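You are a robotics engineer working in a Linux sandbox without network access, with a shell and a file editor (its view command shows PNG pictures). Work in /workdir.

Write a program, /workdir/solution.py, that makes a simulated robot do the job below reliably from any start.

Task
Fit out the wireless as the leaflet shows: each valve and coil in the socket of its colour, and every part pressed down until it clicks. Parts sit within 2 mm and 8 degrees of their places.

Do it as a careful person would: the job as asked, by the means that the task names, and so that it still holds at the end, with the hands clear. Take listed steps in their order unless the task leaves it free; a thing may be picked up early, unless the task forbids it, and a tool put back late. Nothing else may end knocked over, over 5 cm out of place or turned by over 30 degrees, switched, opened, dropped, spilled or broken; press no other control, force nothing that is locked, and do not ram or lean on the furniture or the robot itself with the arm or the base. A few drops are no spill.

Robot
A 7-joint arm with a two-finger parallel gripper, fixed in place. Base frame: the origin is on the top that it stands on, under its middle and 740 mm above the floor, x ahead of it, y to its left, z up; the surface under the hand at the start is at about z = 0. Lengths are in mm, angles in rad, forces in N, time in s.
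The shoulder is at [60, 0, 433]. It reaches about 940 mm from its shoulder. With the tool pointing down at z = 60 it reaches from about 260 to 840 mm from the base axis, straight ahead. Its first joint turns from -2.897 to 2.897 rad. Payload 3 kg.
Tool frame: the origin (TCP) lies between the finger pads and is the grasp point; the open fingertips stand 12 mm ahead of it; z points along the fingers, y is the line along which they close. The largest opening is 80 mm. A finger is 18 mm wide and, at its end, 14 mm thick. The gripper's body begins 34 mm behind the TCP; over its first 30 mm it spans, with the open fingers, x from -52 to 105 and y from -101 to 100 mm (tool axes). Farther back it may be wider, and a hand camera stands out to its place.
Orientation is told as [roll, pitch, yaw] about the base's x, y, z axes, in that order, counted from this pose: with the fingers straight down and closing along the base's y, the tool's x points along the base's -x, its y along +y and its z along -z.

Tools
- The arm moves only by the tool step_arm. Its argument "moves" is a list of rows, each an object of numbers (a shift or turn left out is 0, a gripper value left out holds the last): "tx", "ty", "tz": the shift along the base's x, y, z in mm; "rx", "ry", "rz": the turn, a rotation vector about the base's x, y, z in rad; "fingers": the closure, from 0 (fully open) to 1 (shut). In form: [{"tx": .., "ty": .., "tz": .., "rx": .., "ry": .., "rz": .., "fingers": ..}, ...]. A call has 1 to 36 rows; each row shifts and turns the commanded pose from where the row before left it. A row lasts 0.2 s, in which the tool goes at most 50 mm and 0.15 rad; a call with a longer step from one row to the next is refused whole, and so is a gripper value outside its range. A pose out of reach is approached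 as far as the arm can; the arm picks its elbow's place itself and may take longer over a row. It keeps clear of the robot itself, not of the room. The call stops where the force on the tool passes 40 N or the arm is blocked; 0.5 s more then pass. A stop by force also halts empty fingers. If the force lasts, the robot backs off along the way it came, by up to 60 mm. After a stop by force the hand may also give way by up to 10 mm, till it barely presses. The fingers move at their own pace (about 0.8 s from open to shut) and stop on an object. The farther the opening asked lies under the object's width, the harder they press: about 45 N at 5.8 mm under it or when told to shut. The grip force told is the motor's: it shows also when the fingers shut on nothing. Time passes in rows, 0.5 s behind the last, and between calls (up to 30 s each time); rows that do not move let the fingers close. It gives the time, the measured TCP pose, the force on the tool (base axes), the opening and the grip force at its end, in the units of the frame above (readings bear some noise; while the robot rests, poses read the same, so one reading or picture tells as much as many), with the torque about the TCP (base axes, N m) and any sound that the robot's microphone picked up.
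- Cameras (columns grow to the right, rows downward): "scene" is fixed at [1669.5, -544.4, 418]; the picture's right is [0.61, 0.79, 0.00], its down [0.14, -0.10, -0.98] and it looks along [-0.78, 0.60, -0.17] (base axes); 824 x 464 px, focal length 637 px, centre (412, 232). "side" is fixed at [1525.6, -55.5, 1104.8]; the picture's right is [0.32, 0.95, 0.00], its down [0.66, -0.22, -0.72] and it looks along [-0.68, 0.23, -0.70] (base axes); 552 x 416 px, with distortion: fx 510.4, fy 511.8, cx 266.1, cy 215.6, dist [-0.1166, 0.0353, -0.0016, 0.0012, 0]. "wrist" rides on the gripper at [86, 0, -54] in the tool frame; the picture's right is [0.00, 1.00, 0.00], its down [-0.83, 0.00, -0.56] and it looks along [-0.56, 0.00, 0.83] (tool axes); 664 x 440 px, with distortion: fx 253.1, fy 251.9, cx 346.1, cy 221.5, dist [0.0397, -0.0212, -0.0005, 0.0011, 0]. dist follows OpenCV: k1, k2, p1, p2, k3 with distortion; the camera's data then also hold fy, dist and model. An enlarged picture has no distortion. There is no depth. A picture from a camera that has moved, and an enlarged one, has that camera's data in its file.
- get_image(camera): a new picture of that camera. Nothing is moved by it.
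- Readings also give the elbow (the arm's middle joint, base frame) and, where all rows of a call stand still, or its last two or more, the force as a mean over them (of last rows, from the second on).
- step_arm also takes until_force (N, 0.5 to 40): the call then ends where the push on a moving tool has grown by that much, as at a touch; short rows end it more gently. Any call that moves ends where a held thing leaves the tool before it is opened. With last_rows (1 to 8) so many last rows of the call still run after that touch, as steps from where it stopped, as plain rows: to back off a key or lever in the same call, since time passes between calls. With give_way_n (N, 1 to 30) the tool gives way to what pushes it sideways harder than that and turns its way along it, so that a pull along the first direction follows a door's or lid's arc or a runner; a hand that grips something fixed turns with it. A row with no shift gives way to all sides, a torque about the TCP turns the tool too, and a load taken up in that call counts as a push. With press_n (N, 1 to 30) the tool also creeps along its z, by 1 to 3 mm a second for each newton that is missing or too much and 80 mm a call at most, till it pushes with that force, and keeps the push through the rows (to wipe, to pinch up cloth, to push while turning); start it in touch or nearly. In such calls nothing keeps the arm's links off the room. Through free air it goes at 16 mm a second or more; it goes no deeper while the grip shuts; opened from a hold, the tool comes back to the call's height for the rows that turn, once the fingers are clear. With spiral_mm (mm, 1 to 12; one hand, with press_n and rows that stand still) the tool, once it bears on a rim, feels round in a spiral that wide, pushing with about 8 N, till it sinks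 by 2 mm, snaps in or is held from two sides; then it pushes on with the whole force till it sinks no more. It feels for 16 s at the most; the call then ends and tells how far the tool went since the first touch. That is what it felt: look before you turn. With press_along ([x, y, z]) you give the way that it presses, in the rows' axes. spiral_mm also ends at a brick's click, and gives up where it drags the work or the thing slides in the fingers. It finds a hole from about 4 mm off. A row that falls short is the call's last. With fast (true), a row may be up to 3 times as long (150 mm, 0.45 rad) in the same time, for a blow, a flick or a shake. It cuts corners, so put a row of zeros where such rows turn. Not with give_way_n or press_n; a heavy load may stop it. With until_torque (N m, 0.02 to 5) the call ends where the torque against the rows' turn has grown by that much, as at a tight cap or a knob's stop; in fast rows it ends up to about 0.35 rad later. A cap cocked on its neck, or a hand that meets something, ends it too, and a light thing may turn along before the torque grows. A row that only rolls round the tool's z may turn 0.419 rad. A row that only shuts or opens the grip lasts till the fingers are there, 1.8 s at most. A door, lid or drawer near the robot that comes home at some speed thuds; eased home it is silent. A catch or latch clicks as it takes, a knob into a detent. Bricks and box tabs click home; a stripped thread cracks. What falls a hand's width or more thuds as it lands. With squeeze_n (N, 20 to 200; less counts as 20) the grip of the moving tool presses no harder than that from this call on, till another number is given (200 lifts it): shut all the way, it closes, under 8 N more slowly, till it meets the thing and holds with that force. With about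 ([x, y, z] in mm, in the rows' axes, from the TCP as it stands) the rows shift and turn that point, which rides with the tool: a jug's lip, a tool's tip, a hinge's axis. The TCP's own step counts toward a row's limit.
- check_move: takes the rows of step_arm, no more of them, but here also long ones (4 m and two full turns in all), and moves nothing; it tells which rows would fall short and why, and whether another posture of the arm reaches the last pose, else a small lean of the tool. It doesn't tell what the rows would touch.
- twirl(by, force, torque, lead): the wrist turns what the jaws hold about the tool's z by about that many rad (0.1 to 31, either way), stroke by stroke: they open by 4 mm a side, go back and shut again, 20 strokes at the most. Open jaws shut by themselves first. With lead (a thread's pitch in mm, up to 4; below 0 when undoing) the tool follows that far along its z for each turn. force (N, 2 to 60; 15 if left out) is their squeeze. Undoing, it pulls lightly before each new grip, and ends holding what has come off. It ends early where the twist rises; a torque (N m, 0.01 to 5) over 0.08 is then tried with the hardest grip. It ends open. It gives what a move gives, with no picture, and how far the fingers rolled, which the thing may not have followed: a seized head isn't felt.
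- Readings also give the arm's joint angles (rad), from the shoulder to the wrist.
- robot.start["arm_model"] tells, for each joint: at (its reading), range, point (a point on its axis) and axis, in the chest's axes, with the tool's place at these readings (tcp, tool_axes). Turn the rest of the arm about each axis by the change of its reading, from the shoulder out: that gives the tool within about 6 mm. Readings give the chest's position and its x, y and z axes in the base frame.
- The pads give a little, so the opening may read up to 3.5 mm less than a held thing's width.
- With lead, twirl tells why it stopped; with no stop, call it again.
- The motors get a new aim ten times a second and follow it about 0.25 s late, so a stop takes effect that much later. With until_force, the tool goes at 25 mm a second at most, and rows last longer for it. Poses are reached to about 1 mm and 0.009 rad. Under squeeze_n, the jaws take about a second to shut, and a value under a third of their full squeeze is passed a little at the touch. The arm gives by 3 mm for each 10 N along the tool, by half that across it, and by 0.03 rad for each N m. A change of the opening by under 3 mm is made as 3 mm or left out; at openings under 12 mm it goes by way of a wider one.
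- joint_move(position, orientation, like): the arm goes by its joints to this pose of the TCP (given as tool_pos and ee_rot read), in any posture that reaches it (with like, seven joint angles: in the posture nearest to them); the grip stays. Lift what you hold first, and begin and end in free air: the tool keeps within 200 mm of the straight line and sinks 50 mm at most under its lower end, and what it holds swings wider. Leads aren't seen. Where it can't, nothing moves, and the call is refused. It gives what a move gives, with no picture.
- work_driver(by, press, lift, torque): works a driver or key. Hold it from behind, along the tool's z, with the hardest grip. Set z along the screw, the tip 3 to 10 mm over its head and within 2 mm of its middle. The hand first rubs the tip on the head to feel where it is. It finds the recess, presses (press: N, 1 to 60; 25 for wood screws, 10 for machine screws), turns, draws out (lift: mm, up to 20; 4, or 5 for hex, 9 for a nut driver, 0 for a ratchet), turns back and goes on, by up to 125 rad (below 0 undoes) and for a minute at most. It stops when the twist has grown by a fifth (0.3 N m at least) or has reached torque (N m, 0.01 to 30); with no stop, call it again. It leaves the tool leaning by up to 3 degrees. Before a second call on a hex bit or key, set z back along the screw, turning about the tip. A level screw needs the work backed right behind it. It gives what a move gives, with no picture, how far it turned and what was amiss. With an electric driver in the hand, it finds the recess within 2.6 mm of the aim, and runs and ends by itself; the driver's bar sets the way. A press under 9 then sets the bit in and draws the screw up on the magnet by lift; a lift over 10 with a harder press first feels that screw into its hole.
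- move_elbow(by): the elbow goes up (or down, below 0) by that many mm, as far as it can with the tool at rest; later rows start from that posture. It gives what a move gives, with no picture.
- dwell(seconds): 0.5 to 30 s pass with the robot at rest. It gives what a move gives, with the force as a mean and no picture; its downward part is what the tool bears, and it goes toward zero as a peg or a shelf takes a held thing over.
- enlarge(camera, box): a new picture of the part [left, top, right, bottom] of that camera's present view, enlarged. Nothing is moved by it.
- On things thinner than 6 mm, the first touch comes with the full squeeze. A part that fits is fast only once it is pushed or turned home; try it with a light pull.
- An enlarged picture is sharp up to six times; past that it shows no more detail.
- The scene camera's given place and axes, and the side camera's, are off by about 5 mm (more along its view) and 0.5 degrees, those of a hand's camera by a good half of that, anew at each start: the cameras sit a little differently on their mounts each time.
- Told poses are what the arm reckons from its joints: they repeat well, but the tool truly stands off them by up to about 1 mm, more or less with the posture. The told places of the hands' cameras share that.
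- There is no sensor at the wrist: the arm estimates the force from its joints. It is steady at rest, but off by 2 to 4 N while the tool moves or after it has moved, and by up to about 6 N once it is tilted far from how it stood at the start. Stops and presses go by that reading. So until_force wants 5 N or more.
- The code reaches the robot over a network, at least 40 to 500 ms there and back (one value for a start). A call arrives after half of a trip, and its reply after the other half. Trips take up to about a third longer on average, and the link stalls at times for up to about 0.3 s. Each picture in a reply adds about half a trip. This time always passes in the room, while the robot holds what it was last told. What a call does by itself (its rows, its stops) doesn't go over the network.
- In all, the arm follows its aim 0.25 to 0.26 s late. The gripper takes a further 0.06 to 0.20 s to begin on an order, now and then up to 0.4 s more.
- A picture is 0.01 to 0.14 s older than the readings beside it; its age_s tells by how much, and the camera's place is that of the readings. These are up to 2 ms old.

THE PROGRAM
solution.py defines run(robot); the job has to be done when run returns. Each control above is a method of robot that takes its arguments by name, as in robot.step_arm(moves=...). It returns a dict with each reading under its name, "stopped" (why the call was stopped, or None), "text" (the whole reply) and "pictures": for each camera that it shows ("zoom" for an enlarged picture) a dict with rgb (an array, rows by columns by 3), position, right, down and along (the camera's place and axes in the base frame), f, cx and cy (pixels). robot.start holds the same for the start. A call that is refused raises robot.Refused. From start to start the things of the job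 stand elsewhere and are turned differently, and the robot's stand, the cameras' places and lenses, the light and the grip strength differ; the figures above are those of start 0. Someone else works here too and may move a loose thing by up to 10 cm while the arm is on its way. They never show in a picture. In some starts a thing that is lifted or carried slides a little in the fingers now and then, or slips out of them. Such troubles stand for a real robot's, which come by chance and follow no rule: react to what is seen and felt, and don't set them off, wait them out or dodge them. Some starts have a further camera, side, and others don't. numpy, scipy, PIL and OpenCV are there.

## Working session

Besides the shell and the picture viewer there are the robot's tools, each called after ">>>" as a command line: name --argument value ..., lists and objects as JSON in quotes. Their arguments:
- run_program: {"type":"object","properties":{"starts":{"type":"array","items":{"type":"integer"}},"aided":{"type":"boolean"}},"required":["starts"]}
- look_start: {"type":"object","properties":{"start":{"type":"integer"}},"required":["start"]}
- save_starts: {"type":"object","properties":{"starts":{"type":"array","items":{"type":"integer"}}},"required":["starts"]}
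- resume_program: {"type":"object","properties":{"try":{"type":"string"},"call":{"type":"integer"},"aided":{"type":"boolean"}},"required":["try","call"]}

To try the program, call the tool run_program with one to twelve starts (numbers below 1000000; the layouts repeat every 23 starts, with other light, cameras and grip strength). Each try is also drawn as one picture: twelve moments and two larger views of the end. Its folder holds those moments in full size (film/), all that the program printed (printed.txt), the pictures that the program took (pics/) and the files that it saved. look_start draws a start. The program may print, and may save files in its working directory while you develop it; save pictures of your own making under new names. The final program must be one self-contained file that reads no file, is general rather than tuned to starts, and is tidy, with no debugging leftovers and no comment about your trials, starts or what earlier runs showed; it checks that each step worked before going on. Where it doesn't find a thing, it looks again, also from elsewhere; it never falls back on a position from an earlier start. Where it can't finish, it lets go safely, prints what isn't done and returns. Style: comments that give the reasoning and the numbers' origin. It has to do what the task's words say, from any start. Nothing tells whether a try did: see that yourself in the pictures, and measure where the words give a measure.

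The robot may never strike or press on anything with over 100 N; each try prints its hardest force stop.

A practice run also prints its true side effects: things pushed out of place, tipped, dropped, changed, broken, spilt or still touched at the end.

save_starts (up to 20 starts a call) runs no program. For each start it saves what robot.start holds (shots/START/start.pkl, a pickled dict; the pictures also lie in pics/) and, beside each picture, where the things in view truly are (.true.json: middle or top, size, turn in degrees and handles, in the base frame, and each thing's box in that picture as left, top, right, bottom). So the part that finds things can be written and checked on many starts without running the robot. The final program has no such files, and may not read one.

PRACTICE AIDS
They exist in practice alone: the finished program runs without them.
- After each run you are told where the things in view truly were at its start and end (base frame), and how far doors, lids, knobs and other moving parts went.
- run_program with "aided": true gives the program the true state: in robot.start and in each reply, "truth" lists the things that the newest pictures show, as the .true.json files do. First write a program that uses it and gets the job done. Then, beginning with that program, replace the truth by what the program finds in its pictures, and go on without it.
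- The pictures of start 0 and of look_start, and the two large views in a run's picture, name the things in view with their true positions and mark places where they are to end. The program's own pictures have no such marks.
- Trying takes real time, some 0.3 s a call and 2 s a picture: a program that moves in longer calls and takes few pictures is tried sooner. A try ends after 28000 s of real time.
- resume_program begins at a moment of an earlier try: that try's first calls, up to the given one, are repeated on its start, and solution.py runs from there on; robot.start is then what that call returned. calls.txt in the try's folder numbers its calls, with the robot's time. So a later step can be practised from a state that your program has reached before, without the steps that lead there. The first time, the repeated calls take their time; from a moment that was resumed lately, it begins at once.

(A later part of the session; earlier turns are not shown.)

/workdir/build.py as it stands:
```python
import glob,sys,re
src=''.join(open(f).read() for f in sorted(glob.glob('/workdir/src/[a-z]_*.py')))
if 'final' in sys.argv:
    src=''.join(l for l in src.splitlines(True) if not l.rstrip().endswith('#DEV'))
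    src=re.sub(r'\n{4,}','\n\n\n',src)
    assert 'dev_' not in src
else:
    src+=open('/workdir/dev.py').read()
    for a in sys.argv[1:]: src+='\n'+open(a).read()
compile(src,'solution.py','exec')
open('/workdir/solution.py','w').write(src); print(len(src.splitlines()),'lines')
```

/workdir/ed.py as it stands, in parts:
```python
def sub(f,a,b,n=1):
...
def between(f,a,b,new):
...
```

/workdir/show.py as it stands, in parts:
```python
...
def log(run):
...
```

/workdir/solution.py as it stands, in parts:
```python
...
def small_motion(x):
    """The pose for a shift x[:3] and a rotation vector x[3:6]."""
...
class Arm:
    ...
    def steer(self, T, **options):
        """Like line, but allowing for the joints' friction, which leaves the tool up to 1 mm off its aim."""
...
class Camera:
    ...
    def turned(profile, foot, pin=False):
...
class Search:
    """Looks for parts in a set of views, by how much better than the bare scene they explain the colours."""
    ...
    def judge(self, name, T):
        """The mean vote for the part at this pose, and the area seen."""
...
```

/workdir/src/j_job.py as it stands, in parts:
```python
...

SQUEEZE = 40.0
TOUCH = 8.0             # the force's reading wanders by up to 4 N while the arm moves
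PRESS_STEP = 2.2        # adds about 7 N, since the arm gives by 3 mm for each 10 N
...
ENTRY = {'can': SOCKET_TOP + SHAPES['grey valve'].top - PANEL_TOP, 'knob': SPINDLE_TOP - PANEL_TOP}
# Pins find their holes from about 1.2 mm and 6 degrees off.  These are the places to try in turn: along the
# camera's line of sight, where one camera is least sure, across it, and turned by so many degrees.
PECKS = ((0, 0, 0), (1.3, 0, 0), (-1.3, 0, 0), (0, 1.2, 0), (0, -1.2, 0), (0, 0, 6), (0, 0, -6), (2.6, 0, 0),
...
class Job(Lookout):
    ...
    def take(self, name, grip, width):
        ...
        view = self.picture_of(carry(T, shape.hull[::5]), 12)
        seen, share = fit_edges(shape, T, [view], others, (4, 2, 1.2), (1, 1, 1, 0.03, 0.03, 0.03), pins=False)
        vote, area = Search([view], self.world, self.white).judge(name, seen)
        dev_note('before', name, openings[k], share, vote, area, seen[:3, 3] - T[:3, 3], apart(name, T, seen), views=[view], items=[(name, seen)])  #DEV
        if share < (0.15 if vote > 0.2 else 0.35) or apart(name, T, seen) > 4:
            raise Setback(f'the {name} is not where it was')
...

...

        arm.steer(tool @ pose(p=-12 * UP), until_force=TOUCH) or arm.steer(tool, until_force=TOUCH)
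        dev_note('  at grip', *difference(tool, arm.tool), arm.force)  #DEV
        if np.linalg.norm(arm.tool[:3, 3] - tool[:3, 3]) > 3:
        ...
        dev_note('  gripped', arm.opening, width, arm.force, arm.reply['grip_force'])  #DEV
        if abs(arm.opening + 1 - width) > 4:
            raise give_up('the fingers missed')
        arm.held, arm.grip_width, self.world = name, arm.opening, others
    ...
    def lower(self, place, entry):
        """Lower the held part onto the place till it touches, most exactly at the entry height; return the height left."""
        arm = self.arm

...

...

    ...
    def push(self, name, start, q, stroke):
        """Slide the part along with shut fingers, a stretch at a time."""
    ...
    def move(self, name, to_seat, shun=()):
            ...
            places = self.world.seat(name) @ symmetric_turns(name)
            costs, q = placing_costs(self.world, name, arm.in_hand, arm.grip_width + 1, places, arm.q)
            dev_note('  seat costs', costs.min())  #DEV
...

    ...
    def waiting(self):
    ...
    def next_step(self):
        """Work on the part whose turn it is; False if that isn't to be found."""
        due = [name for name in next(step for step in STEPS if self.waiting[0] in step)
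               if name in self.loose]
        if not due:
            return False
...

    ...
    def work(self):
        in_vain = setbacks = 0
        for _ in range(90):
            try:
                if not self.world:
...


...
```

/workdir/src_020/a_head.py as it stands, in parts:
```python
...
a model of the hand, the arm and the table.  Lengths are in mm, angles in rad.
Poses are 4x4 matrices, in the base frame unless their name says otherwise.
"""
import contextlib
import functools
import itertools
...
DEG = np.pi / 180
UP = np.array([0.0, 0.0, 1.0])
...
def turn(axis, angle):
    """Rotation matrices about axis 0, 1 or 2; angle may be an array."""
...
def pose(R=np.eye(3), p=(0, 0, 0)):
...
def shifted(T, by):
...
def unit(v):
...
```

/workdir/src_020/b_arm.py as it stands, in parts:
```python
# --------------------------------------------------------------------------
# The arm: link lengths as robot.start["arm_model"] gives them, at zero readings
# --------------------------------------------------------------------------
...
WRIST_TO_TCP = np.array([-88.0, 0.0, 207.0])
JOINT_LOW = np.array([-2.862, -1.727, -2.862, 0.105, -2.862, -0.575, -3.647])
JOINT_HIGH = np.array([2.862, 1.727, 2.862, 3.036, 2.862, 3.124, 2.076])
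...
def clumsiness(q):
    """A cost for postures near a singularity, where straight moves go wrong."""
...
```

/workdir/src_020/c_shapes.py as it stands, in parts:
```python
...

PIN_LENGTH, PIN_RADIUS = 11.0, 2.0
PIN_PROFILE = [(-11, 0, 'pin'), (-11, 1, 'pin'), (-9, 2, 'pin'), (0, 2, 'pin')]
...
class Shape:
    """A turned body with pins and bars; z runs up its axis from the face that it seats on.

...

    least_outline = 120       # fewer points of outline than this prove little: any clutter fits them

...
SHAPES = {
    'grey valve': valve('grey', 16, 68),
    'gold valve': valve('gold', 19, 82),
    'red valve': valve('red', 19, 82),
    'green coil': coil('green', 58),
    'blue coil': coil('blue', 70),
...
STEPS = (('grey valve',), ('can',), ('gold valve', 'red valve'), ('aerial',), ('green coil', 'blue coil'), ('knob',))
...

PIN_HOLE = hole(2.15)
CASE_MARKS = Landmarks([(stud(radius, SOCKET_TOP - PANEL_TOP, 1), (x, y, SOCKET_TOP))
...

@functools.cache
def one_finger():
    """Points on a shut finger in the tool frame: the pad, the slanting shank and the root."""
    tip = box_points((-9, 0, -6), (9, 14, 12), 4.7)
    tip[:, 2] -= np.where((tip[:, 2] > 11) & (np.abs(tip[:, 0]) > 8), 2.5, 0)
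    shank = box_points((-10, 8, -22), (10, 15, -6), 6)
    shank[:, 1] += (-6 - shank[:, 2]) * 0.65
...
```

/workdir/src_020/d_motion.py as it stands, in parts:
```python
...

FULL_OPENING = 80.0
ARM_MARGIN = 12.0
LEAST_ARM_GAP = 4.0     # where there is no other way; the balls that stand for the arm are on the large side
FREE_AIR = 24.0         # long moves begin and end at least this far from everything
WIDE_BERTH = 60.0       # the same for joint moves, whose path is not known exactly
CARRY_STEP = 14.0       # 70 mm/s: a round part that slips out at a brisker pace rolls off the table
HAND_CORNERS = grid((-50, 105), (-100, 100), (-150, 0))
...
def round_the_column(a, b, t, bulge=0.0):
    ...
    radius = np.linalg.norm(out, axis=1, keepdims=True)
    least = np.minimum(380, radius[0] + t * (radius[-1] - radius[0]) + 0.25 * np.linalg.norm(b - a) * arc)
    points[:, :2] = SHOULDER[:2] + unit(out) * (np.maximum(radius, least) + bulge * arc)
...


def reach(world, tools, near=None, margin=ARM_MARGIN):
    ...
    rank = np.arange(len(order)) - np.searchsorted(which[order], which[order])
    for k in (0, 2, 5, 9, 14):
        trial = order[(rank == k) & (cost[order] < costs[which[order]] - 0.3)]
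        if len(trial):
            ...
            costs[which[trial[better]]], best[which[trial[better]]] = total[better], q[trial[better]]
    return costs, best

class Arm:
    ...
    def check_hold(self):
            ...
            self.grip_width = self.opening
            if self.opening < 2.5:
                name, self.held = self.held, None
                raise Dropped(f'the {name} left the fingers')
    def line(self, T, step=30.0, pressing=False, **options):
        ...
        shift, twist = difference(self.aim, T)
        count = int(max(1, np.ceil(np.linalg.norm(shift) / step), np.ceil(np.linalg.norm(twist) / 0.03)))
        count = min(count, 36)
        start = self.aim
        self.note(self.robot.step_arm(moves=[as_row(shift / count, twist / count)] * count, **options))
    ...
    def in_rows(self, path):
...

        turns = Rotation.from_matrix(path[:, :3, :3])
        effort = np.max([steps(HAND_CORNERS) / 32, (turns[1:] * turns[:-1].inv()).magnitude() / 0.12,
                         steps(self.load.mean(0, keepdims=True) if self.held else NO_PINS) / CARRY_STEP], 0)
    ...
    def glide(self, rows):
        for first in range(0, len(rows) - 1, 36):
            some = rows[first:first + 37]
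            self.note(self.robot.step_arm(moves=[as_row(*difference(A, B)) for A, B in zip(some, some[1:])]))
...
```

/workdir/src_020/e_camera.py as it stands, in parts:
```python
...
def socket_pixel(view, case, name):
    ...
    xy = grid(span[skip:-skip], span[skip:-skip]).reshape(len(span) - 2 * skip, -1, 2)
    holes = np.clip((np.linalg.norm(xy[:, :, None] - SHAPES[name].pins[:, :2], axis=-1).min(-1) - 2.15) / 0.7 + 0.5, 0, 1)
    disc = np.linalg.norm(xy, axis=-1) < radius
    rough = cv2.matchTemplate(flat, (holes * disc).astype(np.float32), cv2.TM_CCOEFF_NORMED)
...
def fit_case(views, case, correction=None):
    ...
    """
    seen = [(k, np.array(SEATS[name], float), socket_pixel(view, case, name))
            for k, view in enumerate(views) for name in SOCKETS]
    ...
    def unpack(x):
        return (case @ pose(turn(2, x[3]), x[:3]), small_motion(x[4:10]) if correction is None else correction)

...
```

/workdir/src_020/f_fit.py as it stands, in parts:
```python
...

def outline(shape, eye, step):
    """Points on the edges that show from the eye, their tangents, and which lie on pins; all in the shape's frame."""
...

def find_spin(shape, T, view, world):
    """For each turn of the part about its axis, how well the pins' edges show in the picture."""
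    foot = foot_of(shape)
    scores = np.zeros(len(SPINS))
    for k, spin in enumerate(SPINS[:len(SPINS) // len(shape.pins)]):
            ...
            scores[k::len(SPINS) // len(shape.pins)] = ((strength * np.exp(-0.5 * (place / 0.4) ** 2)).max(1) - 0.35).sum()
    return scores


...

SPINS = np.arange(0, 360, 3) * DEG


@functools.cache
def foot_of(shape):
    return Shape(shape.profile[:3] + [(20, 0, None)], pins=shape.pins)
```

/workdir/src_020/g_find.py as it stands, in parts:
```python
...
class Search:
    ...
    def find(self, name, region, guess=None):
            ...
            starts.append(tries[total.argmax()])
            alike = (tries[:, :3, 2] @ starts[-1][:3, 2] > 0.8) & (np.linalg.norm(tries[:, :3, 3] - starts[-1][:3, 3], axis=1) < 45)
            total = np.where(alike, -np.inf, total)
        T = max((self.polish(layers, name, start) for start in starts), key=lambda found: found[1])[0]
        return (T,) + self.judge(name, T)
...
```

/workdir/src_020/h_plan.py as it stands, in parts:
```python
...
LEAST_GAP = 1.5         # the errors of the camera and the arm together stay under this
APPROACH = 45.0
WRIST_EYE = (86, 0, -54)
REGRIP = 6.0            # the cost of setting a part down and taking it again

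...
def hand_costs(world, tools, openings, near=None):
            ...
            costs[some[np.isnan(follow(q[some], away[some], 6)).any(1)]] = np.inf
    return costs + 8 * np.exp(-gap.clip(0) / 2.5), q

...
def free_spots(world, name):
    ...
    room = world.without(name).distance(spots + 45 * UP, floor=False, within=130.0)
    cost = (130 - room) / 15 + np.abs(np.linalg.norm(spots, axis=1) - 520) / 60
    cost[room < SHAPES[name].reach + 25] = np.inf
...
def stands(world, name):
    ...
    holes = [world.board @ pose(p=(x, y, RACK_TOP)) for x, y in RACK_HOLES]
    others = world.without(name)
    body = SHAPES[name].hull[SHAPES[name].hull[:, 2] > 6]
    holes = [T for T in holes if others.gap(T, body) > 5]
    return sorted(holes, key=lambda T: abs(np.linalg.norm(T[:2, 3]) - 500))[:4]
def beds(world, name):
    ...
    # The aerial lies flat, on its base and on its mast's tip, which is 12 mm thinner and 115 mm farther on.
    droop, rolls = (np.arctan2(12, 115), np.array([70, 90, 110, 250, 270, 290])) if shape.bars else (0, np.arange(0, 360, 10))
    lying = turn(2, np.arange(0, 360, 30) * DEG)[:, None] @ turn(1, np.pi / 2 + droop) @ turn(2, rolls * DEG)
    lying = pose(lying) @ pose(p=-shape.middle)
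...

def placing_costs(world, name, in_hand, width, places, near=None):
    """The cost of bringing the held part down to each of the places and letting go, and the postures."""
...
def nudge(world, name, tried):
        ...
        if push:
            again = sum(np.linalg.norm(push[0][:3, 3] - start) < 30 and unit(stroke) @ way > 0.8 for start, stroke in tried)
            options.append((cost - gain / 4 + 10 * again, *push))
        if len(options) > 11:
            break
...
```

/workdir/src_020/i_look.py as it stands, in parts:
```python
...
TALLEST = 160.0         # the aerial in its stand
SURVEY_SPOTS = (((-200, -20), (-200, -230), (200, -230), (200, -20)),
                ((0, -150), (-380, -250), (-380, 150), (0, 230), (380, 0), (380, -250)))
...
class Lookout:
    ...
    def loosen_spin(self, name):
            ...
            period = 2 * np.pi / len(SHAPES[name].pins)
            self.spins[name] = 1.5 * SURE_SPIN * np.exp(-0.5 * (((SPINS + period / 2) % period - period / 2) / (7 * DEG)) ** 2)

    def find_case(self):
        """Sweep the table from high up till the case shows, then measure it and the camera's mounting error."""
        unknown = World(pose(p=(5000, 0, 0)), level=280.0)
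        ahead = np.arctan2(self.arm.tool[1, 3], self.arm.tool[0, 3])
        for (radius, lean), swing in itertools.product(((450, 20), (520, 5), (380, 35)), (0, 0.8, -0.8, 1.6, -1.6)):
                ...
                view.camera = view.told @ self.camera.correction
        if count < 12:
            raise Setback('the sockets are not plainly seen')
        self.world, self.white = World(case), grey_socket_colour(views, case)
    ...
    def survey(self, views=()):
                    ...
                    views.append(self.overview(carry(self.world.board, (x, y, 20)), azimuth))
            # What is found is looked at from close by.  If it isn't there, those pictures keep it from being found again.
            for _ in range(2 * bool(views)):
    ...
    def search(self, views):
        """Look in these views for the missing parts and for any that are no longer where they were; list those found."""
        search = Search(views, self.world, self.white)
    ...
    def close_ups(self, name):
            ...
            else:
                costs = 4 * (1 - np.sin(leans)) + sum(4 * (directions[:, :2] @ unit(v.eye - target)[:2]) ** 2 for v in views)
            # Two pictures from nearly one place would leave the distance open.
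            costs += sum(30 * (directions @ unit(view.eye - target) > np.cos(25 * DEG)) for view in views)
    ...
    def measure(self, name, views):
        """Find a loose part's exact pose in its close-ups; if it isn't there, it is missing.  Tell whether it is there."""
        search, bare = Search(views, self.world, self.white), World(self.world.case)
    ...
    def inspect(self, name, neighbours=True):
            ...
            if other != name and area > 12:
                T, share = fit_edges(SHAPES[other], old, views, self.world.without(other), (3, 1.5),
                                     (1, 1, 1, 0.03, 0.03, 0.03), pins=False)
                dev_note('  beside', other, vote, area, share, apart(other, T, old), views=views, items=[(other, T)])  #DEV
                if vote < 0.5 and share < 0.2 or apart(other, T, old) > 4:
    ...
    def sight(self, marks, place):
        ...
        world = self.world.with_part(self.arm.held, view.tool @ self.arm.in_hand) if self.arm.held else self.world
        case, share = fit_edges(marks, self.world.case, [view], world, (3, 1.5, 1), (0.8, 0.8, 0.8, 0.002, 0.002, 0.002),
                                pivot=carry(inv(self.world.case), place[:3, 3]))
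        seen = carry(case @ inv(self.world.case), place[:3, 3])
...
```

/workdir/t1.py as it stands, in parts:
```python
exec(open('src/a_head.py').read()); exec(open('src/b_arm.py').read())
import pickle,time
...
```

```bash
cd /workdir && cat data.py | head -40; grep -n "inspect can" runs/019_start16/notes.txt | cut -c1-100; cat > t34.py <<'E'
from show import *
import re
for run in ['019_start16','020_start22','019_start17','020_start20','020_start19','020_start8']:
    L=log(run)
    for n in L['notes']:
        if re.search(r' inspect (can|knob)',n['line']) :
            name,T=n['items'][0]; views=[L['views'][k] for k in n['views']]
            others=World(L['case'],n['parts']).without(name); sh=SHAPES[name]
            gap=others.gap(T,sh.hull)
            tr=[t for t in (views[-1].truth or []) if name in t['name']]
            T2,s2=fit_edges(sh,shifted(T,-gap*UP),views,others,(5,3,1.5),pins=False)
            T3,s3=fit_edges(sh,shifted(T,-gap*UP),views,others,(3,1.5),pins=False)
            c=np.array(tr[0]['centre']) if tr else np.nan
            print(run,n['line'][:45],'gap %.1f'%gap,middle_of(name,T)-c,'| %.2f'%s2,middle_of(name,T2)-c,'| %.2f'%s3,middle_of(name,T3)-c)
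E
python build.py; python t34.py
```

```text
import glob,pickle,json,numpy as np
src=''.join(open(f).read() for f in sorted(glob.glob('/workdir/src/[a-z]_*.py')))
open('/tmp/lib_all.py','w').write(src)
exec(compile(src,'/tmp/lib_all.py','exec'))
from mont import mont
NAMES={'grey radio valve':'grey valve','gold radio valve':'gold valve','red radio valve':'red valve','green tuning coil':'green coil','blue tuning coil':'blue coil','frame aerial':'aerial','screening can':'can','tuning knob':'knob','wireless case':'case','beige work board':'board','wireless leaflet':'leaflet'}
def mkview(d):
    v=View.__new__(View); v.__dict__.update(d); v.rgb=np.asarray(v.rgb,np.float32); return v
def truth(s):
    T={}
    for f in glob.glob(f'/workdir/shots/{s%23}/pics/*.true.json'):
        for t in json.load(open(f))['things']: T[NAMES.get(t['name'],t['name'])]=t
    return T
def load(s):
    f=sorted(glob.glob(f'/workdir/runs/00[789]_start{s}/log.pkl'))[-1]
    L=pickle.load(open(f,'rb'))
    L['views']=[mkview(d) for d in L['views']]
    L['T']=truth(s)
    for t in L['truth']: L['T'][NAMES.get(t['name'],t['name'])]=t
    L['by']=lambda *tags:[v for v,t in zip(L['views'],L['tags']) if t in tags]
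    return L
def oldview(p,corr=np.eye(4)):
    st=p['state']; tool=pose(Rotation.from_euler('xyz',st['ee_rot']).as_matrix()@FINGERS_DOWN,st['tool_pos'])
    return View(p,inv(tool)@camera_pose(p),corr,st['gripper_width'])
def draw(view,items,world=None,scale=1,box=None):
    im=cv2.resize(view.rgb.clip(0,255).astype(np.uint8),None,fx=scale,fy=scale,interpolation=cv2.INTER_CUBIC)
    far=pose(p=(5000,0,0))
    for shape,T in items:
        shape=SHAPES[shape] if isinstance(shape,str) else shape
        P,_,pin=visible_outline(shape,T,view,world or World(far),1.5)
        for (u,v),k in zip((view.project(P)+.5)*scale-.5,pin):
            cv2.circle(im,(int(u*16),int(v*16)),12,(0,255,255) if k else (255,0,255),-1,cv2.LINE_AA,4)
    return im
def crop(view,im,p,r,scale=1,size=200):
    uv=(view.project(p)+.5)*scale; rr=r*view.f/np.linalg.norm(p-view.eye)*scale
    M=np.array([[size/2/rr,0,size/2-uv[0]*size/2/rr],[0,size/2/rr,size/2-uv[1]*size/2/rr]])
    return cv2.warpAffine(im,M,(size,size),flags=cv2.INTER_AREA if rr>size/2 else cv2.INTER_LINEAR)
13:12 t86 inspect can 2.18 73.46 0.61 1.25 ['v11', 'v12']
65:64 t243 inspect can 2.26 77.34 0.52 11.88 ['v34', 'v35']
70:69 t268 inspect can 2.25 77.06 0.54 0.43 ['v37', 'v38']
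2623 lines
019_start16 10 t72 inspect knob 1.25 31.47 0.48 0.73 ['v9 gap -12.6 [  0.11628374   0.42847825 -23.04994274] | 0.11 [-5.43978407 -0.49884401 -9.45903261] | 0.12 [-1.46948855 -0.49171959 -9.61096329]
019_start16 12 t86 inspect can 2.18 73.46 0.61 1.25 ['v11 gap -0.3 [-0.81904523  0.00186042 -0.54249621] | 0.61 [-0.82241079 -0.01028441 -0.54578899] | 0.62 [-0.81558334  0.00652654 -0.54680028]
019_start16 23 t130 inspect knob 2.02 36.51 0.79 49.80 [' gap 0.2 [ 0.2881702   0.14370326 -0.16101049] | 0.79 [ 0.26976115  0.14969544 -0.14446249] | 0.79 [ 0.27284958  0.14894029 -0.14604718]
019_start16 64 t243 inspect can 2.26 77.34 0.52 11.88 ['v gap -0.0 [-0.98332447 -0.43084713 -0.4871274 ] | 0.52 [-0.98464762 -0.43731551 -0.48321835] | 0.52 [-0.98806235 -0.44797458 -0.48303449]
019_start16 69 t268 inspect can 2.25 77.06 0.54 0.43 ['v3 gap -0.3 [-1.1892708  -0.45958278 -0.77203524] | 0.54 [-1.19497165 -0.46995785 -0.770614  ] | 0.54 [-1.19059962 -0.47525208 -0.75764665]
019_start16 252 t778 inspect knob 2.04 38.20 0.75 0.55 [' gap 0.1 [-0.66086674  0.26051798 -0.37176203] | 0.75 [-0.65786807  0.26269779 -0.37064768] | 0.75 [-0.65878152  0.25957946 -0.37186377]
020_start22 19 t132 inspect can 2.22 71.36 0.57 0.39 ['v1 gap -0.4 [ 0.9416669   0.25242467 -0.95298694] | 0.57 [ 0.9410245   0.2517376  -0.94943392] | 0.57 [ 0.94166557  0.25210193 -0.94771694]
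020_start22 22 t158 inspect knob 1.74 34.65 0.76 29.66 [' gap 0.4 [-0.01614265  0.50333772 -0.19933672] | 0.76 [-0.02540657  0.49906825 -0.18407019] | 0.76 [-0.02573465  0.49832658 -0.18301678]
020_start22 73 t309 inspect can 2.16 69.43 0.58 2.26 ['v4 gap -0.3 [ 1.51648166  0.09056214 -0.8768729 ] | 0.58 [ 1.54553178  0.08851208 -0.86384681] | 0.58 [ 1.5499817   0.08571371 -0.86606719]
020_start22 83 t344 inspect can 2.19 69.78 0.59 0.53 ['v4 gap -0.2 [ 1.3468194   0.54606446 -0.77832203] | 0.59 [ 1.34344827  0.54942707 -0.77560761] | 0.59 [ 1.35095625  0.55021229 -0.77330676]
020_start22 270 t840 inspect knob 1.76 38.25 0.76 0.40 [' gap 0.1 [ 0.02024832  0.29654617 -0.52156908] | 0.76 [ 0.01044405  0.2986274  -0.52254263] | 0.76 [ 0.01008856  0.29622046 -0.52248003]
019_start17 41 t158 inspect can 2.30 76.81 0.50 2.80 ['v2 gap -1.6 [ 0.00617712  2.12284735 -0.43544511] | 0.50 [ 0.00365958  2.12353769 -0.42688568] | 0.50 [-1.27324925e-03  2.12633012e+00 -4.29543783e-01]
019_start17 80 t311 inspect knob 1.89 36.71 0.68 47.60 [' gap 0.1 [1.14513314 0.86846279 1.13933828] | 0.68 [1.14114656 0.84193994 1.1162627 ] | 0.68 [1.1423772  0.83954391 1.11474313]
019_start17 240 t784 inspect knob 1.95 38.14 0.66 3.93 [' gap 1.8 [2.37122977 1.09406172 1.51666322] | 0.66 [2.38958661 1.12679125 1.49332339] | 0.66 [2.39631269 1.14062565 1.47535302]
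020_start20 17 t136 inspect can 2.38 80.33 0.47 0.69 ['v1 gap -1.1 [-0.33317656 -0.74665501 -1.48886286] | 0.47 [-0.33739454 -0.74538416 -1.4895567 ] | 0.47 [-0.31710498 -0.69587831 -1.47738951]
020_start20 22 t219 inspect knob 2.12 38.10 0.74 1.18 ['v gap 0.3 [-0.76978092 -0.67363586 -0.29833902] | 0.74 [-0.76812133 -0.67655994 -0.29202912] | 0.74 [-0.76856301 -0.67974199 -0.29244511]
020_start20 62 t370 inspect can 2.29 76.99 0.56 0.59 ['v4 gap -0.7 [-0.51721567 -1.08078299 -1.07697486] | 0.56 [-0.53613248 -1.11322352 -1.03955463] | 0.56 [-0.53409255 -1.11268552 -1.0555096 ]
020_start20 303 t1051 inspect knob 1.89 38.25 0.76 0.35 [ gap 0.0 [-0.58761844 -0.64797225 -0.58577145] | 0.76 [-0.59223709 -0.65454336 -0.59664089] | 0.76 [-0.59095917 -0.65305667 -0.59409444]
020_start19 17 t136 inspect can 1.95 77.02 0.51 2.25 ['v1 gap -0.8 [-1.31674495 -0.07838266 -1.60380958] | 0.51 [-1.29880266 -0.07548666 -1.5945146 ] | 0.51 [-1.30690148 -0.0732177  -1.59264513]
020_start19 20 t161 inspect knob 0.74 35.39 0.73 0.54 ['v gap 0.0 [ 0.32937242 -0.5898576  -0.63610614] | 0.73 [ 0.32790279 -0.58727309 -0.63478083] | 0.73 [ 0.32872238 -0.5880934  -0.63342589]
020_start19 72 t335 inspect can 2.00 77.64 0.51 0.35 ['v4 gap -1.0 [-1.05048114 -0.02337337 -1.70411479] | 0.51 [-1.07646543 -0.04007232 -1.69674736] | 0.51 [-1.0734833  -0.03818242 -1.69789171]
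020_start19 264 t944 inspect knob 1.89 38.23 0.71 0.18 [' gap -0.1 [-0.55348153 -0.55714967 -0.77192975] | 0.71 [-0.54804311 -0.56392682 -0.77617961] | 0.71 [-0.54927869 -0.5681232  -0.77035048]
020_start8 17 t128 inspect can 2.25 66.90 0.50 25.05 ['v gap -0.5 [-0.87259754 -0.03946771 -1.857674  ] | 0.50 [-0.8823113  -0.02186592 -1.84904573] | 0.50 [-0.90767171 -0.00434647 -1.85276594]
020_start8 20 t152 inspect knob 1.12 37.86 0.69 0.29 ['v gap -0.4 [-0.48429023  0.56739776 -1.89381863] | 0.68 [-0.48546859  0.56427637 -1.90733237] | 0.68 [-0.48833259  0.56535329 -1.90851641]
020_start8 60 t343 inspect can 2.26 69.32 0.55 0.56 ['v3 gap -0.5 [-0.62140131 -0.47070481 -1.72620964] | 0.55 [-0.61680503 -0.47654426 -1.71962567] | 0.55 [-0.62264525 -0.46834436 -1.71702412]
020_start8 98 t472 inspect can 0.89 77.25 0.35 3.65 ['v5 gap -3.2 [-1.45353695  0.49946132 -3.60390267] | 0.35 [-1.36973231  0.51621883 -3.54555701] | 0.35 [-1.36322581  0.51408281 -3.53881216]
020_start8 306 t1130 inspect knob 0.91 38.30 0.68 0.77 [ gap -0.1 [-0.76536296  1.2157368  -1.595967  ] | 0.68 [-0.76794329  1.22101325 -1.59444907] | 0.68 [-0.76680779  1.21904638 -1.59130062]
```

```bash
cd /workdir && cat > t34.py <<'E'
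from show import *
import re
np.set_printoptions(suppress=True, precision=1, linewidth=200)
for run in ['019_start16','020_start22','019_start17','020_start20','020_start19','020_start8','020_start15','020_start21','019_start18','019_start11']:
    L=log(run)
    for n in L['notes']:
        if re.search(r' before ',n['line']) :
            name,seen=n['items'][0]; views=[L['views'][k] for k in n['views']]
            T=n['parts'][name]
            others=World(L['case'],n['parts']).without(name); sh=SHAPES[name]
            sp=(1, 1, 1, 0.03, 0.03, 0.03)
            T2,s2=fit_edges(sh,T,views,others,(4,2,1.2),sp,pins=False)
            T3,s3=fit_edges(sh,T,views,others,(2,1.2),sp,pins=False)
            if apart(name,T,T2)>2 or apart(name,T2,T3)>1:
                print(run,n['line'][:30],'| %.2f %.1f'%(s2,apart(name,T,T2)),middle_of(name,T2)-middle_of(name,T),'| %.2f %.1f'%(s3,apart(name,T,T3)),middle_of(name,T3)-middle_of(name,T))
E
python t34.py; python show.py 020_start22 80,73
```

```text
019_start16 66 t254 before can 71.00 0.42  | 0.42 5.5 [-0.1 -1.2 -2.3] | 0.51 0.9 [ 0.4  0.6 -0.3]
019_start16 71 t280 before can 71.00 0.53  | 0.53 0.6 [0.4 0.3 0.1] | 0.52 1.4 [ 0.9  1.1 -0.2]
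019_start16 135 t466 before red valve 58.0 | 0.59 3.6 [-1.7  1.2  1.7] | 0.60 3.6 [-1.7  1.2  1.7]
020_start22 80 t332 before can 71.00 0.44  | 0.44 4.9 [ 0.7  0.2 -1.7] | 0.57 1.7 [-1.3  0.5  0.3]
019_start17 16 t102 before grey valve 52.0 | 0.46 2.0 [-0.9 -0.4  1.6] | 0.46 2.8 [-1.  -0.6  1.4]
019_start17 48 t171 before can 71.00 0.46  | 0.46 2.6 [ 2.2 -1.2 -0.3] | 0.46 2.6 [ 2.2 -1.2 -0.3]
019_start17 95 t385 before gold valve 44.0 | 0.48 2.4 [-0.   1.7 -1.4] | 0.48 2.4 [-0.   1.7 -1.4]
019_start17 126 t453 before red valve 48.0 | 0.48 2.3 [-0.3  1.2 -1.6] | 0.48 2.3 [-0.3  1.2 -1.6]
019_start17 242 t790 before knob 47.26 0.6 | 0.64 2.2 [-1.  -0.8 -1.7] | 0.64 2.2 [-1.  -0.8 -1.7]
020_start8 100 t482 before can 71.00 0.55 | 0.55 2.1 [1.4 0.  1.3] | 0.55 2.1 [1.4 0.  1.3]
020_start8 125 t558 before red valve 58.0 | 0.47 2.8 [-0.6  1.6  1.2] | 0.46 2.5 [-0.5  1.4  1.3]
020_start8 171 t713 before red valve 58.0 | 0.56 2.1 [-0.8  0.3  1.4] | 0.55 2.1 [-0.8  0.3  1.4]
020_start21 67 t286 before can 71.00 0.44  | 0.44 2.1 [ 0.9 -1.4  0.5] | 0.44 2.1 [ 0.9 -1.4  0.5]
020_start21 124 t419 before gold valve 58. | 0.58 2.5 [0.6 0.5 2.1] | 0.57 2.5 [0.5 0.5 2.1]
020_start21 165 t515 before red valve 58.0 | 0.59 2.8 [0.5 0.9 2.5] | 0.59 2.8 [0.5 0.9 2.5]
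020_start21 190 t576 before aerial 38.00 0 | 0.54 2.1 [ 0.9 -1.2 -0.4] | 0.54 2.1 [ 0.9 -1.2 -0.4]
```

View /workdir/pics/a.png

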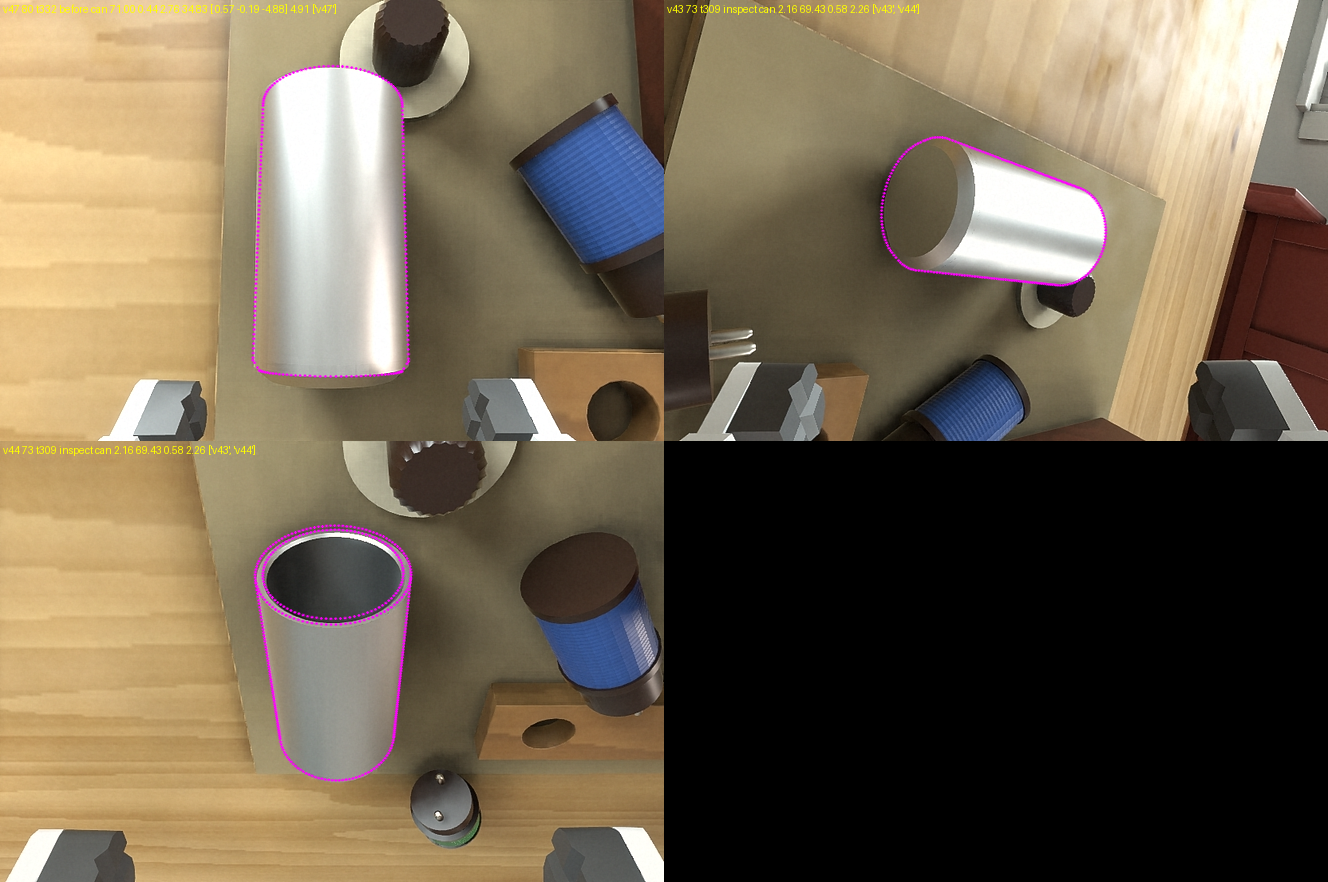

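```bash
cd /workdir && python - <<'E'
from ed import *
sub('j_job.py',"""        seen, share = fit_edges(shape, T, [view], others, (4, 2, 1.2), (1, 1, 1, 0.03, 0.03, 0.03), pins=False)
""","""        seen, share = max((fit_edges(shape, T, [view], others, windows, NEAR, pins=False)
                           for windows in ((2, 1.2), (4, 2, 1.2))), key=lambda fit: fit[1])
""")
sub('f_fit.py',"""def outline(shape, eye, step):""","""NEAR = (1, 1, 1, 0.03, 0.03, 0.03)      # the spread of a pose that has been measured once before
SPINS = np.arange(0, 360, 3) * DEG


def outline(shape, eye, step):""")
sub('f_fit.py',"""SPINS = np.arange(0, 360, 3) * DEG


@functools.cache
def foot_of(shape):
    return Shape(shape.profile[:3] + [(20, 0, None)], pins=shape.pins)
""","")
sub('f_fit.py',"""def find_spin(shape""","""@functools.cache
def foot_of(shape):
    return Shape(shape.profile[:3] + [(20, 0, None)], pins=shape.pins)


def find_spin(shape""")
between('f_fit.py',"    foot = foot_of(shape)\n","    return scores\n","""    foot, period = foot_of(shape), len(SPINS) // len(shape.pins)
    scores = np.zeros(len(SPINS))
    for k, spin in enumerate(SPINS[:period]):
        points, tangents, on_pin = visible_outline(foot, T @ pose(turn(2, spin)), view, world, 1.5)
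        if on_pin.any():
            place, strength, _ = edges_near(view, points[on_pin], tangents[on_pin], 1.5)
            # A point without an edge counts against the turn, or the one that shows most of the pins would win.
            scores[k::period] = ((strength * np.exp(-0.5 * (place / 0.4) ** 2)).max(1) - 0.35).sum()
""")
sub('i_look.py',"""                T, share = fit_edges(SHAPES[other], old, views, self.world.without(other), (3, 1.5),
                                     (1, 1, 1, 0.03, 0.03, 0.03), pins=False)
""","""                T, share = fit_edges(SHAPES[other], old, views, self.world.without(other), (3, 1.5), NEAR, pins=False)
""")
sub('e_camera.py',"""    holes = np.clip((np.linalg.norm(xy[:, :, None] - SHAPES[name].pins[:, :2], axis=-1).min(-1) - 2.15) / 0.7 + 0.5, 0, 1)
""","""    from_hole = np.linalg.norm(xy[:, :, None] - SHAPES[name].pins[:, :2], axis=-1).min(-1) - HOLE_RADIUS
    holes = np.clip(from_hole / 0.7 + 0.5, 0, 1)
""")
sub('c_shapes.py',"PIN_LENGTH, PIN_RADIUS = 11.0, 2.0","PIN_LENGTH, PIN_RADIUS, HOLE_RADIUS = 11.0, 2.0, 2.15")
sub('c_shapes.py',"PIN_HOLE = hole(2.15)","PIN_HOLE = hole(HOLE_RADIUS)")
sub('g_find.py',"""            alike = (tries[:, :3, 2] @ starts[-1][:3, 2] > 0.8) & (np.linalg.norm(tries[:, :3, 3] - starts[-1][:3, 3], axis=1) < 45)
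            total = np.where(alike, -np.inf, total)
""","""            near = np.linalg.norm(tries[:, :3, 3] - starts[-1][:3, 3], axis=1) < 45
            total = np.where(near & (tries[:, :3, 2] @ starts[-1][:3, 2] > 0.8), -np.inf, total)
""")
sub('h_plan.py',"""    droop, rolls = (np.arctan2(12, 115), np.array([70, 90, 110, 250, 270, 290])) if shape.bars else (0, np.arange(0, 360, 10))
""","""    droop = np.arctan2(12, 115) if shape.bars else 0
    rolls = np.array([70, 90, 110, 250, 270, 290]) if shape.bars else np.arange(0, 360, 10)
""")
sub('h_plan.py',"""    others = world.without(name)
    return others.gap(shifted(world.parts[name], np.array([8, 16, 25, 40])[:, None] * UP), SHAPES[name].hull).min() > -2.5
""","""    lifted = shifted(world.parts[name], np.array([8, 16, 25, 40])[:, None] * UP)
    return world.without(name).gap(lifted, SHAPES[name].hull).min() > -2.5
""")
sub('h_plan.py',"""            again = sum(np.linalg.norm(push[0][:3, 3] - start) < 30 and unit(stroke) @ way > 0.8 for start, stroke in tried)
""","""            again = sum(np.linalg.norm(push[0][:3, 3] - start) < 30 and unit(stroke) @ way > 0.8
                        for start, stroke in tried)
""")
sub('i_look.py',"""            self.spins[name] = 1.5 * SURE_SPIN * np.exp(-0.5 * (((SPINS + period / 2) % period - period / 2) / (7 * DEG)) ** 2)
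""","""            rolled = (SPINS + period / 2) % period - period / 2
            self.spins[name] = 1.5 * SURE_SPIN * np.exp(-0.5 * (rolled / (7 * DEG)) ** 2)
""")
sub('i_look.py',"# What is found is looked at from close by.  If it isn't there, those pictures keep it from being found again.","# What is found is looked at from close by.  If it isn't there, those pictures keep it from coming back.")
sub('i_look.py','"""Look in these views for the missing parts and for any that are no longer where they were; list those found."""','"""Look in these views for the missing parts, and for any that have moved; list those found."""')
sub('i_look.py',"""                costs = 4 * (1 - np.sin(leans)) + sum(4 * (directions[:, :2] @ unit(v.eye - target)[:2]) ** 2 for v in views)
""","""                alike = sum((directions[:, :2] @ unit(view.eye - target)[:2]) ** 2 for view in views)
                costs = 4 * (1 - np.sin(leans) + alike)
""")
sub('i_look.py','''"""Find a loose part's exact pose in its close-ups; if it isn't there, it is missing.  Tell whether it is there."""''','''"""Find a loose part's exact pose in its close-ups, or else count it as missing; tell whether it is there."""''')
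sub('i_look.py',"""        case, share = fit_edges(marks, self.world.case, [view], world, (3, 1.5, 1), (0.8, 0.8, 0.8, 0.002, 0.002, 0.002),
""","""        case, share = fit_edges(marks, self.world.case, [view], world, (3, 1.5, 1), (0.8,) * 3 + (0.002,) * 3,
""")
sub('j_job.py','''"""Lower the held part onto the place till it touches, most exactly at the entry height; return the height left."""''','''"""Lower the held part till it touches, aiming most exactly at the entry height; return the height left."""''')
sub('j_job.py',"""        due = [name for name in next(step for step in STEPS if self.waiting[0] in step)
               if name in self.loose]
""","""        due = [name for name in next(step for step in STEPS if self.waiting[0] in step) if name in self.loose]
""")
sub('j_job.py',"""        arm.steer(tool @ pose(p=-12 * UP), until_force=TOUCH) or arm.steer(tool, until_force=TOUCH)
""","""        if not arm.steer(tool @ pose(p=-12 * UP), until_force=TOUCH):
            arm.steer(tool, until_force=TOUCH)
""")
sub('j_job.py',"SQUEEZE = 40.0\n","SQUEEZE = 40.0          # enough for the pads to pass on a push of 30 N, and no more, since the valves are glass\n")
sub('a_head.py','''Poses are 4x4 matrices, in the base frame unless their name says otherwise.
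''','''Poses are 4x4 matrices, in the base frame unless their name says otherwise.
Choices are ranked by costs without a unit: about 1 is a slight drawback, about
6 is as bad as having to take a part twice, and infinity means impossible.
''')
sub('c_shapes.py',"    least_outline = 120       # fewer points of outline than this prove little: any clutter fits them","    least_outline = 120       # fewer points of outline than this prove little: any clutter fits them")
E
python build.py final; awk 'length>120 {print FILENAME": "FNR": "length}' solution.py; python - <<'E'
import ast,re,collections
s=open('/workdir/solution.py').read(); t=ast.parse(s)
names=[n.name for n in ast.walk(t) if isinstance(n,(ast.FunctionDef,ast.ClassDef))]
for n in t.body:
    if isinstance(n,ast.Assign):
        names+=[x.id for x in ast.walk(n) if isinstance(x,ast.Name) and isinstance(x.ctx,ast.Store)]
used=collections.Counter([x.id for x in ast.walk(t) if isinstance(x,ast.Name) and isinstance(x.ctx,ast.Load)]+[x.attr for x in ast.walk(t) if isinstance(x,ast.Attribute) and isinstance(x.ctx,ast.Load)])
print('unused',[n for n in names if not used[n]])
for f in ast.walk(t):
    if isinstance(f,ast.FunctionDef):
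        st={x.id for x in ast.walk(f) if isinstance(x,ast.Name) and isinstance(x.ctx,ast.Store)}|{a.arg for a in f.args.args}
        ld={x.id for x in ast.walk(f) if isinstance(x,ast.Name) and isinstance(x.ctx,ast.Load)}
        if st-ld-{'_','self'}: print(f.name,st-ld-{'_','self'})
attrs={x.attr for x in ast.walk(t) if isinstance(x,ast.Attribute) and isinstance(x.ctx,ast.Store)}
print('attrs',[a for a in attrs if not used[a]])
E
grep -n "fit_case(" solution.py; grep -n -i "trial\|earlier run\|start [0-9]\|debug\|truth" solution.py
```

```text
2527 lines
unused ['run', '_', '_', '_']
placing_costs {'name'}
take {'area'}
attrs []
1062:def fit_case(views, case, correction=None):
1936:            case, self.camera.correction, count = fit_case(views, case)
581:        trial = order[(rank == k) & (cost[order] < costs[which[order]] - 0.3)]
582:        if len(trial):
583:            total = cost[trial] + clumsiness(q[trial]) + crowding(world, q[trial], margin)
584:            better = total < costs[which[trial]]
585:            costs[which[trial[better]]], best[which[trial[better]]] = total[better], q[trial[better]]
```

```bash
cd /workdir && python - <<'E'
from ed import *
sub('h_plan.py',"def placing_costs(world, name, in_hand,","def placing_costs(world, in_hand,")
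sub('h_plan.py',"placing_costs(world, name, in_hand,","placing_costs(world, in_hand,",0)
sub('j_job.py',"placing_costs(self.world, name, arm.in_hand,","placing_costs(self.world, arm.in_hand,")
sub('j_job.py',"vote, area = Search([view], self.world, self.white).judge(name, seen)","vote = Search([view], self.world, self.white).judge(name, seen)[0]")
sub('j_job.py',"share, vote, area, seen[:3, 3]","share, vote, seen[:3, 3]")
between('e_camera.py',"def fit_case(","    seen = [(k,",'''def fit_case(views, case):
    """The case's pose from its free sockets, the camera's mounting error, and how many sightings agree with both."""
''')
sub('e_camera.py',"        return (case @ pose(turn(2, x[3]), x[:3]), small_motion(x[4:10]) if correction is None else correction)","        return case @ pose(turn(2, x[3]), x[:3]), small_motion(x[4:10])")
between('d_motion.py',"        trial = order[","    return costs, best",'''        some = order[(rank == k) & (cost[order] < costs[which[order]] - 0.3)]
        if len(some):
            total = cost[some] + clumsiness(q[some]) + crowding(world, q[some], margin)
            better = total < costs[which[some]]
            costs[which[some[better]]], best[which[some[better]]] = total[better], q[some[better]]
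''')
sub('d_motion.py',"    for k in (0, 2, 5, 9, 14):\n","    # Checking for room is slow, so only a few of each pose's postures are checked, the handiest first.\n    for k in (0, 2, 5, 9, 14):\n")
sub('d_motion.py',"ARM_MARGIN = 12.0\n","ARM_MARGIN = 12.0       # twice the 6 mm to which the arm's model is good\n")
sub('d_motion.py',"CARRY_STEP = 14.0       # 70 mm/s: a round part that slips out at a brisker pace rolls off the table","CARRY_STEP = 14.0       # 70 mm/s: should a round part slip out, it is too slow to roll off the table")
sub('d_motion.py',"        count = int(max(1, np.ceil(np.linalg.norm(shift) / step), np.ceil(np.linalg.norm(twist) / 0.03)))\n        count = min(count, 36)\n","        count = int(np.clip(np.ceil(max(np.linalg.norm(shift) / step, np.linalg.norm(twist) / 0.03)), 1, MOST_ROWS))\n")
sub('d_motion.py',"FULL_OPENING = 80.0\n","FULL_OPENING, MOST_ROWS = 80.0, 36      # the limits of the gripper and of a call\n")
sub('d_motion.py',"""        for first in range(0, len(rows) - 1, 36):
            some = rows[first:first + 37]""","""        for first in range(0, len(rows) - 1, MOST_ROWS):
            some = rows[first:first + MOST_ROWS + 1]""")
sub('d_motion.py',"        turns = Rotation.from_matrix(path[:, :3, :3])\n","        # 32 mm and 0.12 rad stay safely under a row's limits of 50 mm and 0.15 rad.\n        turns = Rotation.from_matrix(path[:, :3, :3])\n")
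sub('d_motion.py',"            if self.opening < 2.5:\n","            if self.opening < 2.5:        # the thinnest grip, on the aerial's mast, reads about twice that\n")
sub('d_motion.py',"    least = np.minimum(380,","    # At 380 mm from the shoulder the hand is clear of the column however it is turned.\n    least = np.minimum(380,")
sub('h_plan.py',"APPROACH = 45.0\nWRIST_EYE = (86, 0, -54)\n","APPROACH = 45.0         # from this far back the fingertips are clear of the thickest part\nWRIST_EYE = (86, 0, -54)\n")
sub('h_plan.py',"    return costs + 8 * np.exp(-gap.clip(0) / 2.5), q","    # The cost of a tight fit falls off over 2.5 mm, much as the chance of a touch does.\n    return costs + 8 * np.exp(-gap.clip(0) / 2.5), q")
sub('h_plan.py',"    cost = (130 - room) / 15 +","    # 520 mm is the middle of the arm's reach with the tool pointing down.\n    cost = (130 - room) / 15 +")
sub('j_job.py',"""# Pins find their holes from about 1.2 mm and 6 degrees off.  These are the places to try in turn: along the
# camera's line of sight, where one camera is least sure, across it, and turned by so many degrees.""","""# A pin's tip is 1.15 mm less in radius than its hole, so pins find their holes from about 1.2 mm or 6 degrees off.
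# These are the places to try in turn: along the camera's line of sight, where one camera is least sure, across it,
# and turned by so many degrees.""")
sub('j_job.py',"        if abs(arm.opening + 1 - width) > 4:\n","        if abs(arm.opening + 1 - width) > 4:        # the pads give, so the opening reads up to 3.5 mm short\n")
sub('j_job.py',"        if share < (0.15 if vote > 0.2 else 0.35) or","        # Where its colours don't bear the part out, its edges have to be the plainer.\n        if share < (0.15 if vote > 0.2 else 0.35) or")
sub('j_job.py',"        in_vain = setbacks = 0\n        for _ in range(90):\n","        \"\"\"Go on till all is seated; the limits are several times what eight parts need, and only rule out a loop.\"\"\"\n        in_vain = setbacks = 0\n        for _ in range(90):\n")
sub('i_look.py',"SURVEY_SPOTS = (","# Places in the board's frame whose wide pictures together cover the board, and then the rest of the table.\nSURVEY_SPOTS = (")
sub('i_look.py',"        if count < 12:\n","        if count < 12:        # half of the six sockets in four views\n")
sub('i_look.py',"        unknown = World(pose(p=(5000, 0, 0)), level=280.0)\n","        # Till the table's layout is known, the hand stays higher than the leaflet, the tallest thing on it.\n        unknown = World(pose(p=(5000, 0, 0)), level=280.0)\n")
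sub('b_arm.py',"JOINT_LOW = ","# The joints' ranges, less 2 degrees at each end.\nJOINT_LOW = ")
E
python - <<'E'
import pickle
s=pickle.load(open('/workdir/shots/0/start.pkl','rb'))
print([j['range'] for j in s['arm_model']['joints']] if 'joints' in s['arm_model'] else s['arm_model'])
E
grep -h "gripped" runs/02*/notes.txt | awk '{print $4,$5}' | sort -n | head -4
python build.py final; awk 'length>120 {print FILENAME": "FNR": "length}' solution.py; python build.py
```

```text
{'at': [0.12601, -0.03648, -0.08901, 2.39808, -0.00419, 0.77999, 0.0391], 'range': [[-2.86234, 2.86234], [-1.72788, 1.72788], [-2.86234, 2.86234], [0.10472, 3.03687], [-2.86234, 2.86234], [-0.57596, 3.12414], [-3.64774, 2.07694]], 'point': [[60.0, 0.0, 0.0], [60.0, 0.0, 0.0], [48.6, -1.4, 315.8], [131.0, 1.6, 318.8], [459.4, 14.5, 103.8], [459.4, 14.5, 103.8], [547.3, 18.1, -3.2]], 'axis': [[0.0, 0.0, 1.0], [-0.1257, 0.9921, 0.0], [-0.0361, -0.0046, 0.9993], [-0.0372, 0.9993, 0.0032], [0.7026, 0.0284, -0.711], [-0.0401, 0.9992, 0.0003], [-0.0001, 0.0003, -1.0]], 'slides': [False, False, False, False, False, False, False], 'tcp': [547.3, 18.1, -103.2], 'tool_axes': [[-1.0, -0.0011, 0.0001], [-0.0011, 1.0, 0.0003], [-0.0001, 0.0003, -1.0]]}
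7.00 7.60
7.20 7.60
7.20 7.60
7.20 7.60
2534 lines
2641 lines
```

```bash
cd /workdir && python - <<'E'
from ed import *
sub('b_arm.py',"# The joints' ranges, less 2 degrees at each end.\n","")
sub('b_arm.py','# The arm: link lengths as robot.start["arm_model"] gives them, at zero readings','# The arm: links (at zero readings) and ranges as robot.start["arm_model"] gives them')
sub('d_motion.py',"# the thinnest grip, on the aerial's mast, reads about twice that","# the thinnest thing held, the aerial's mast, is three times that")
E
python build.py xdrop.py
```

```text
2690 lines
```

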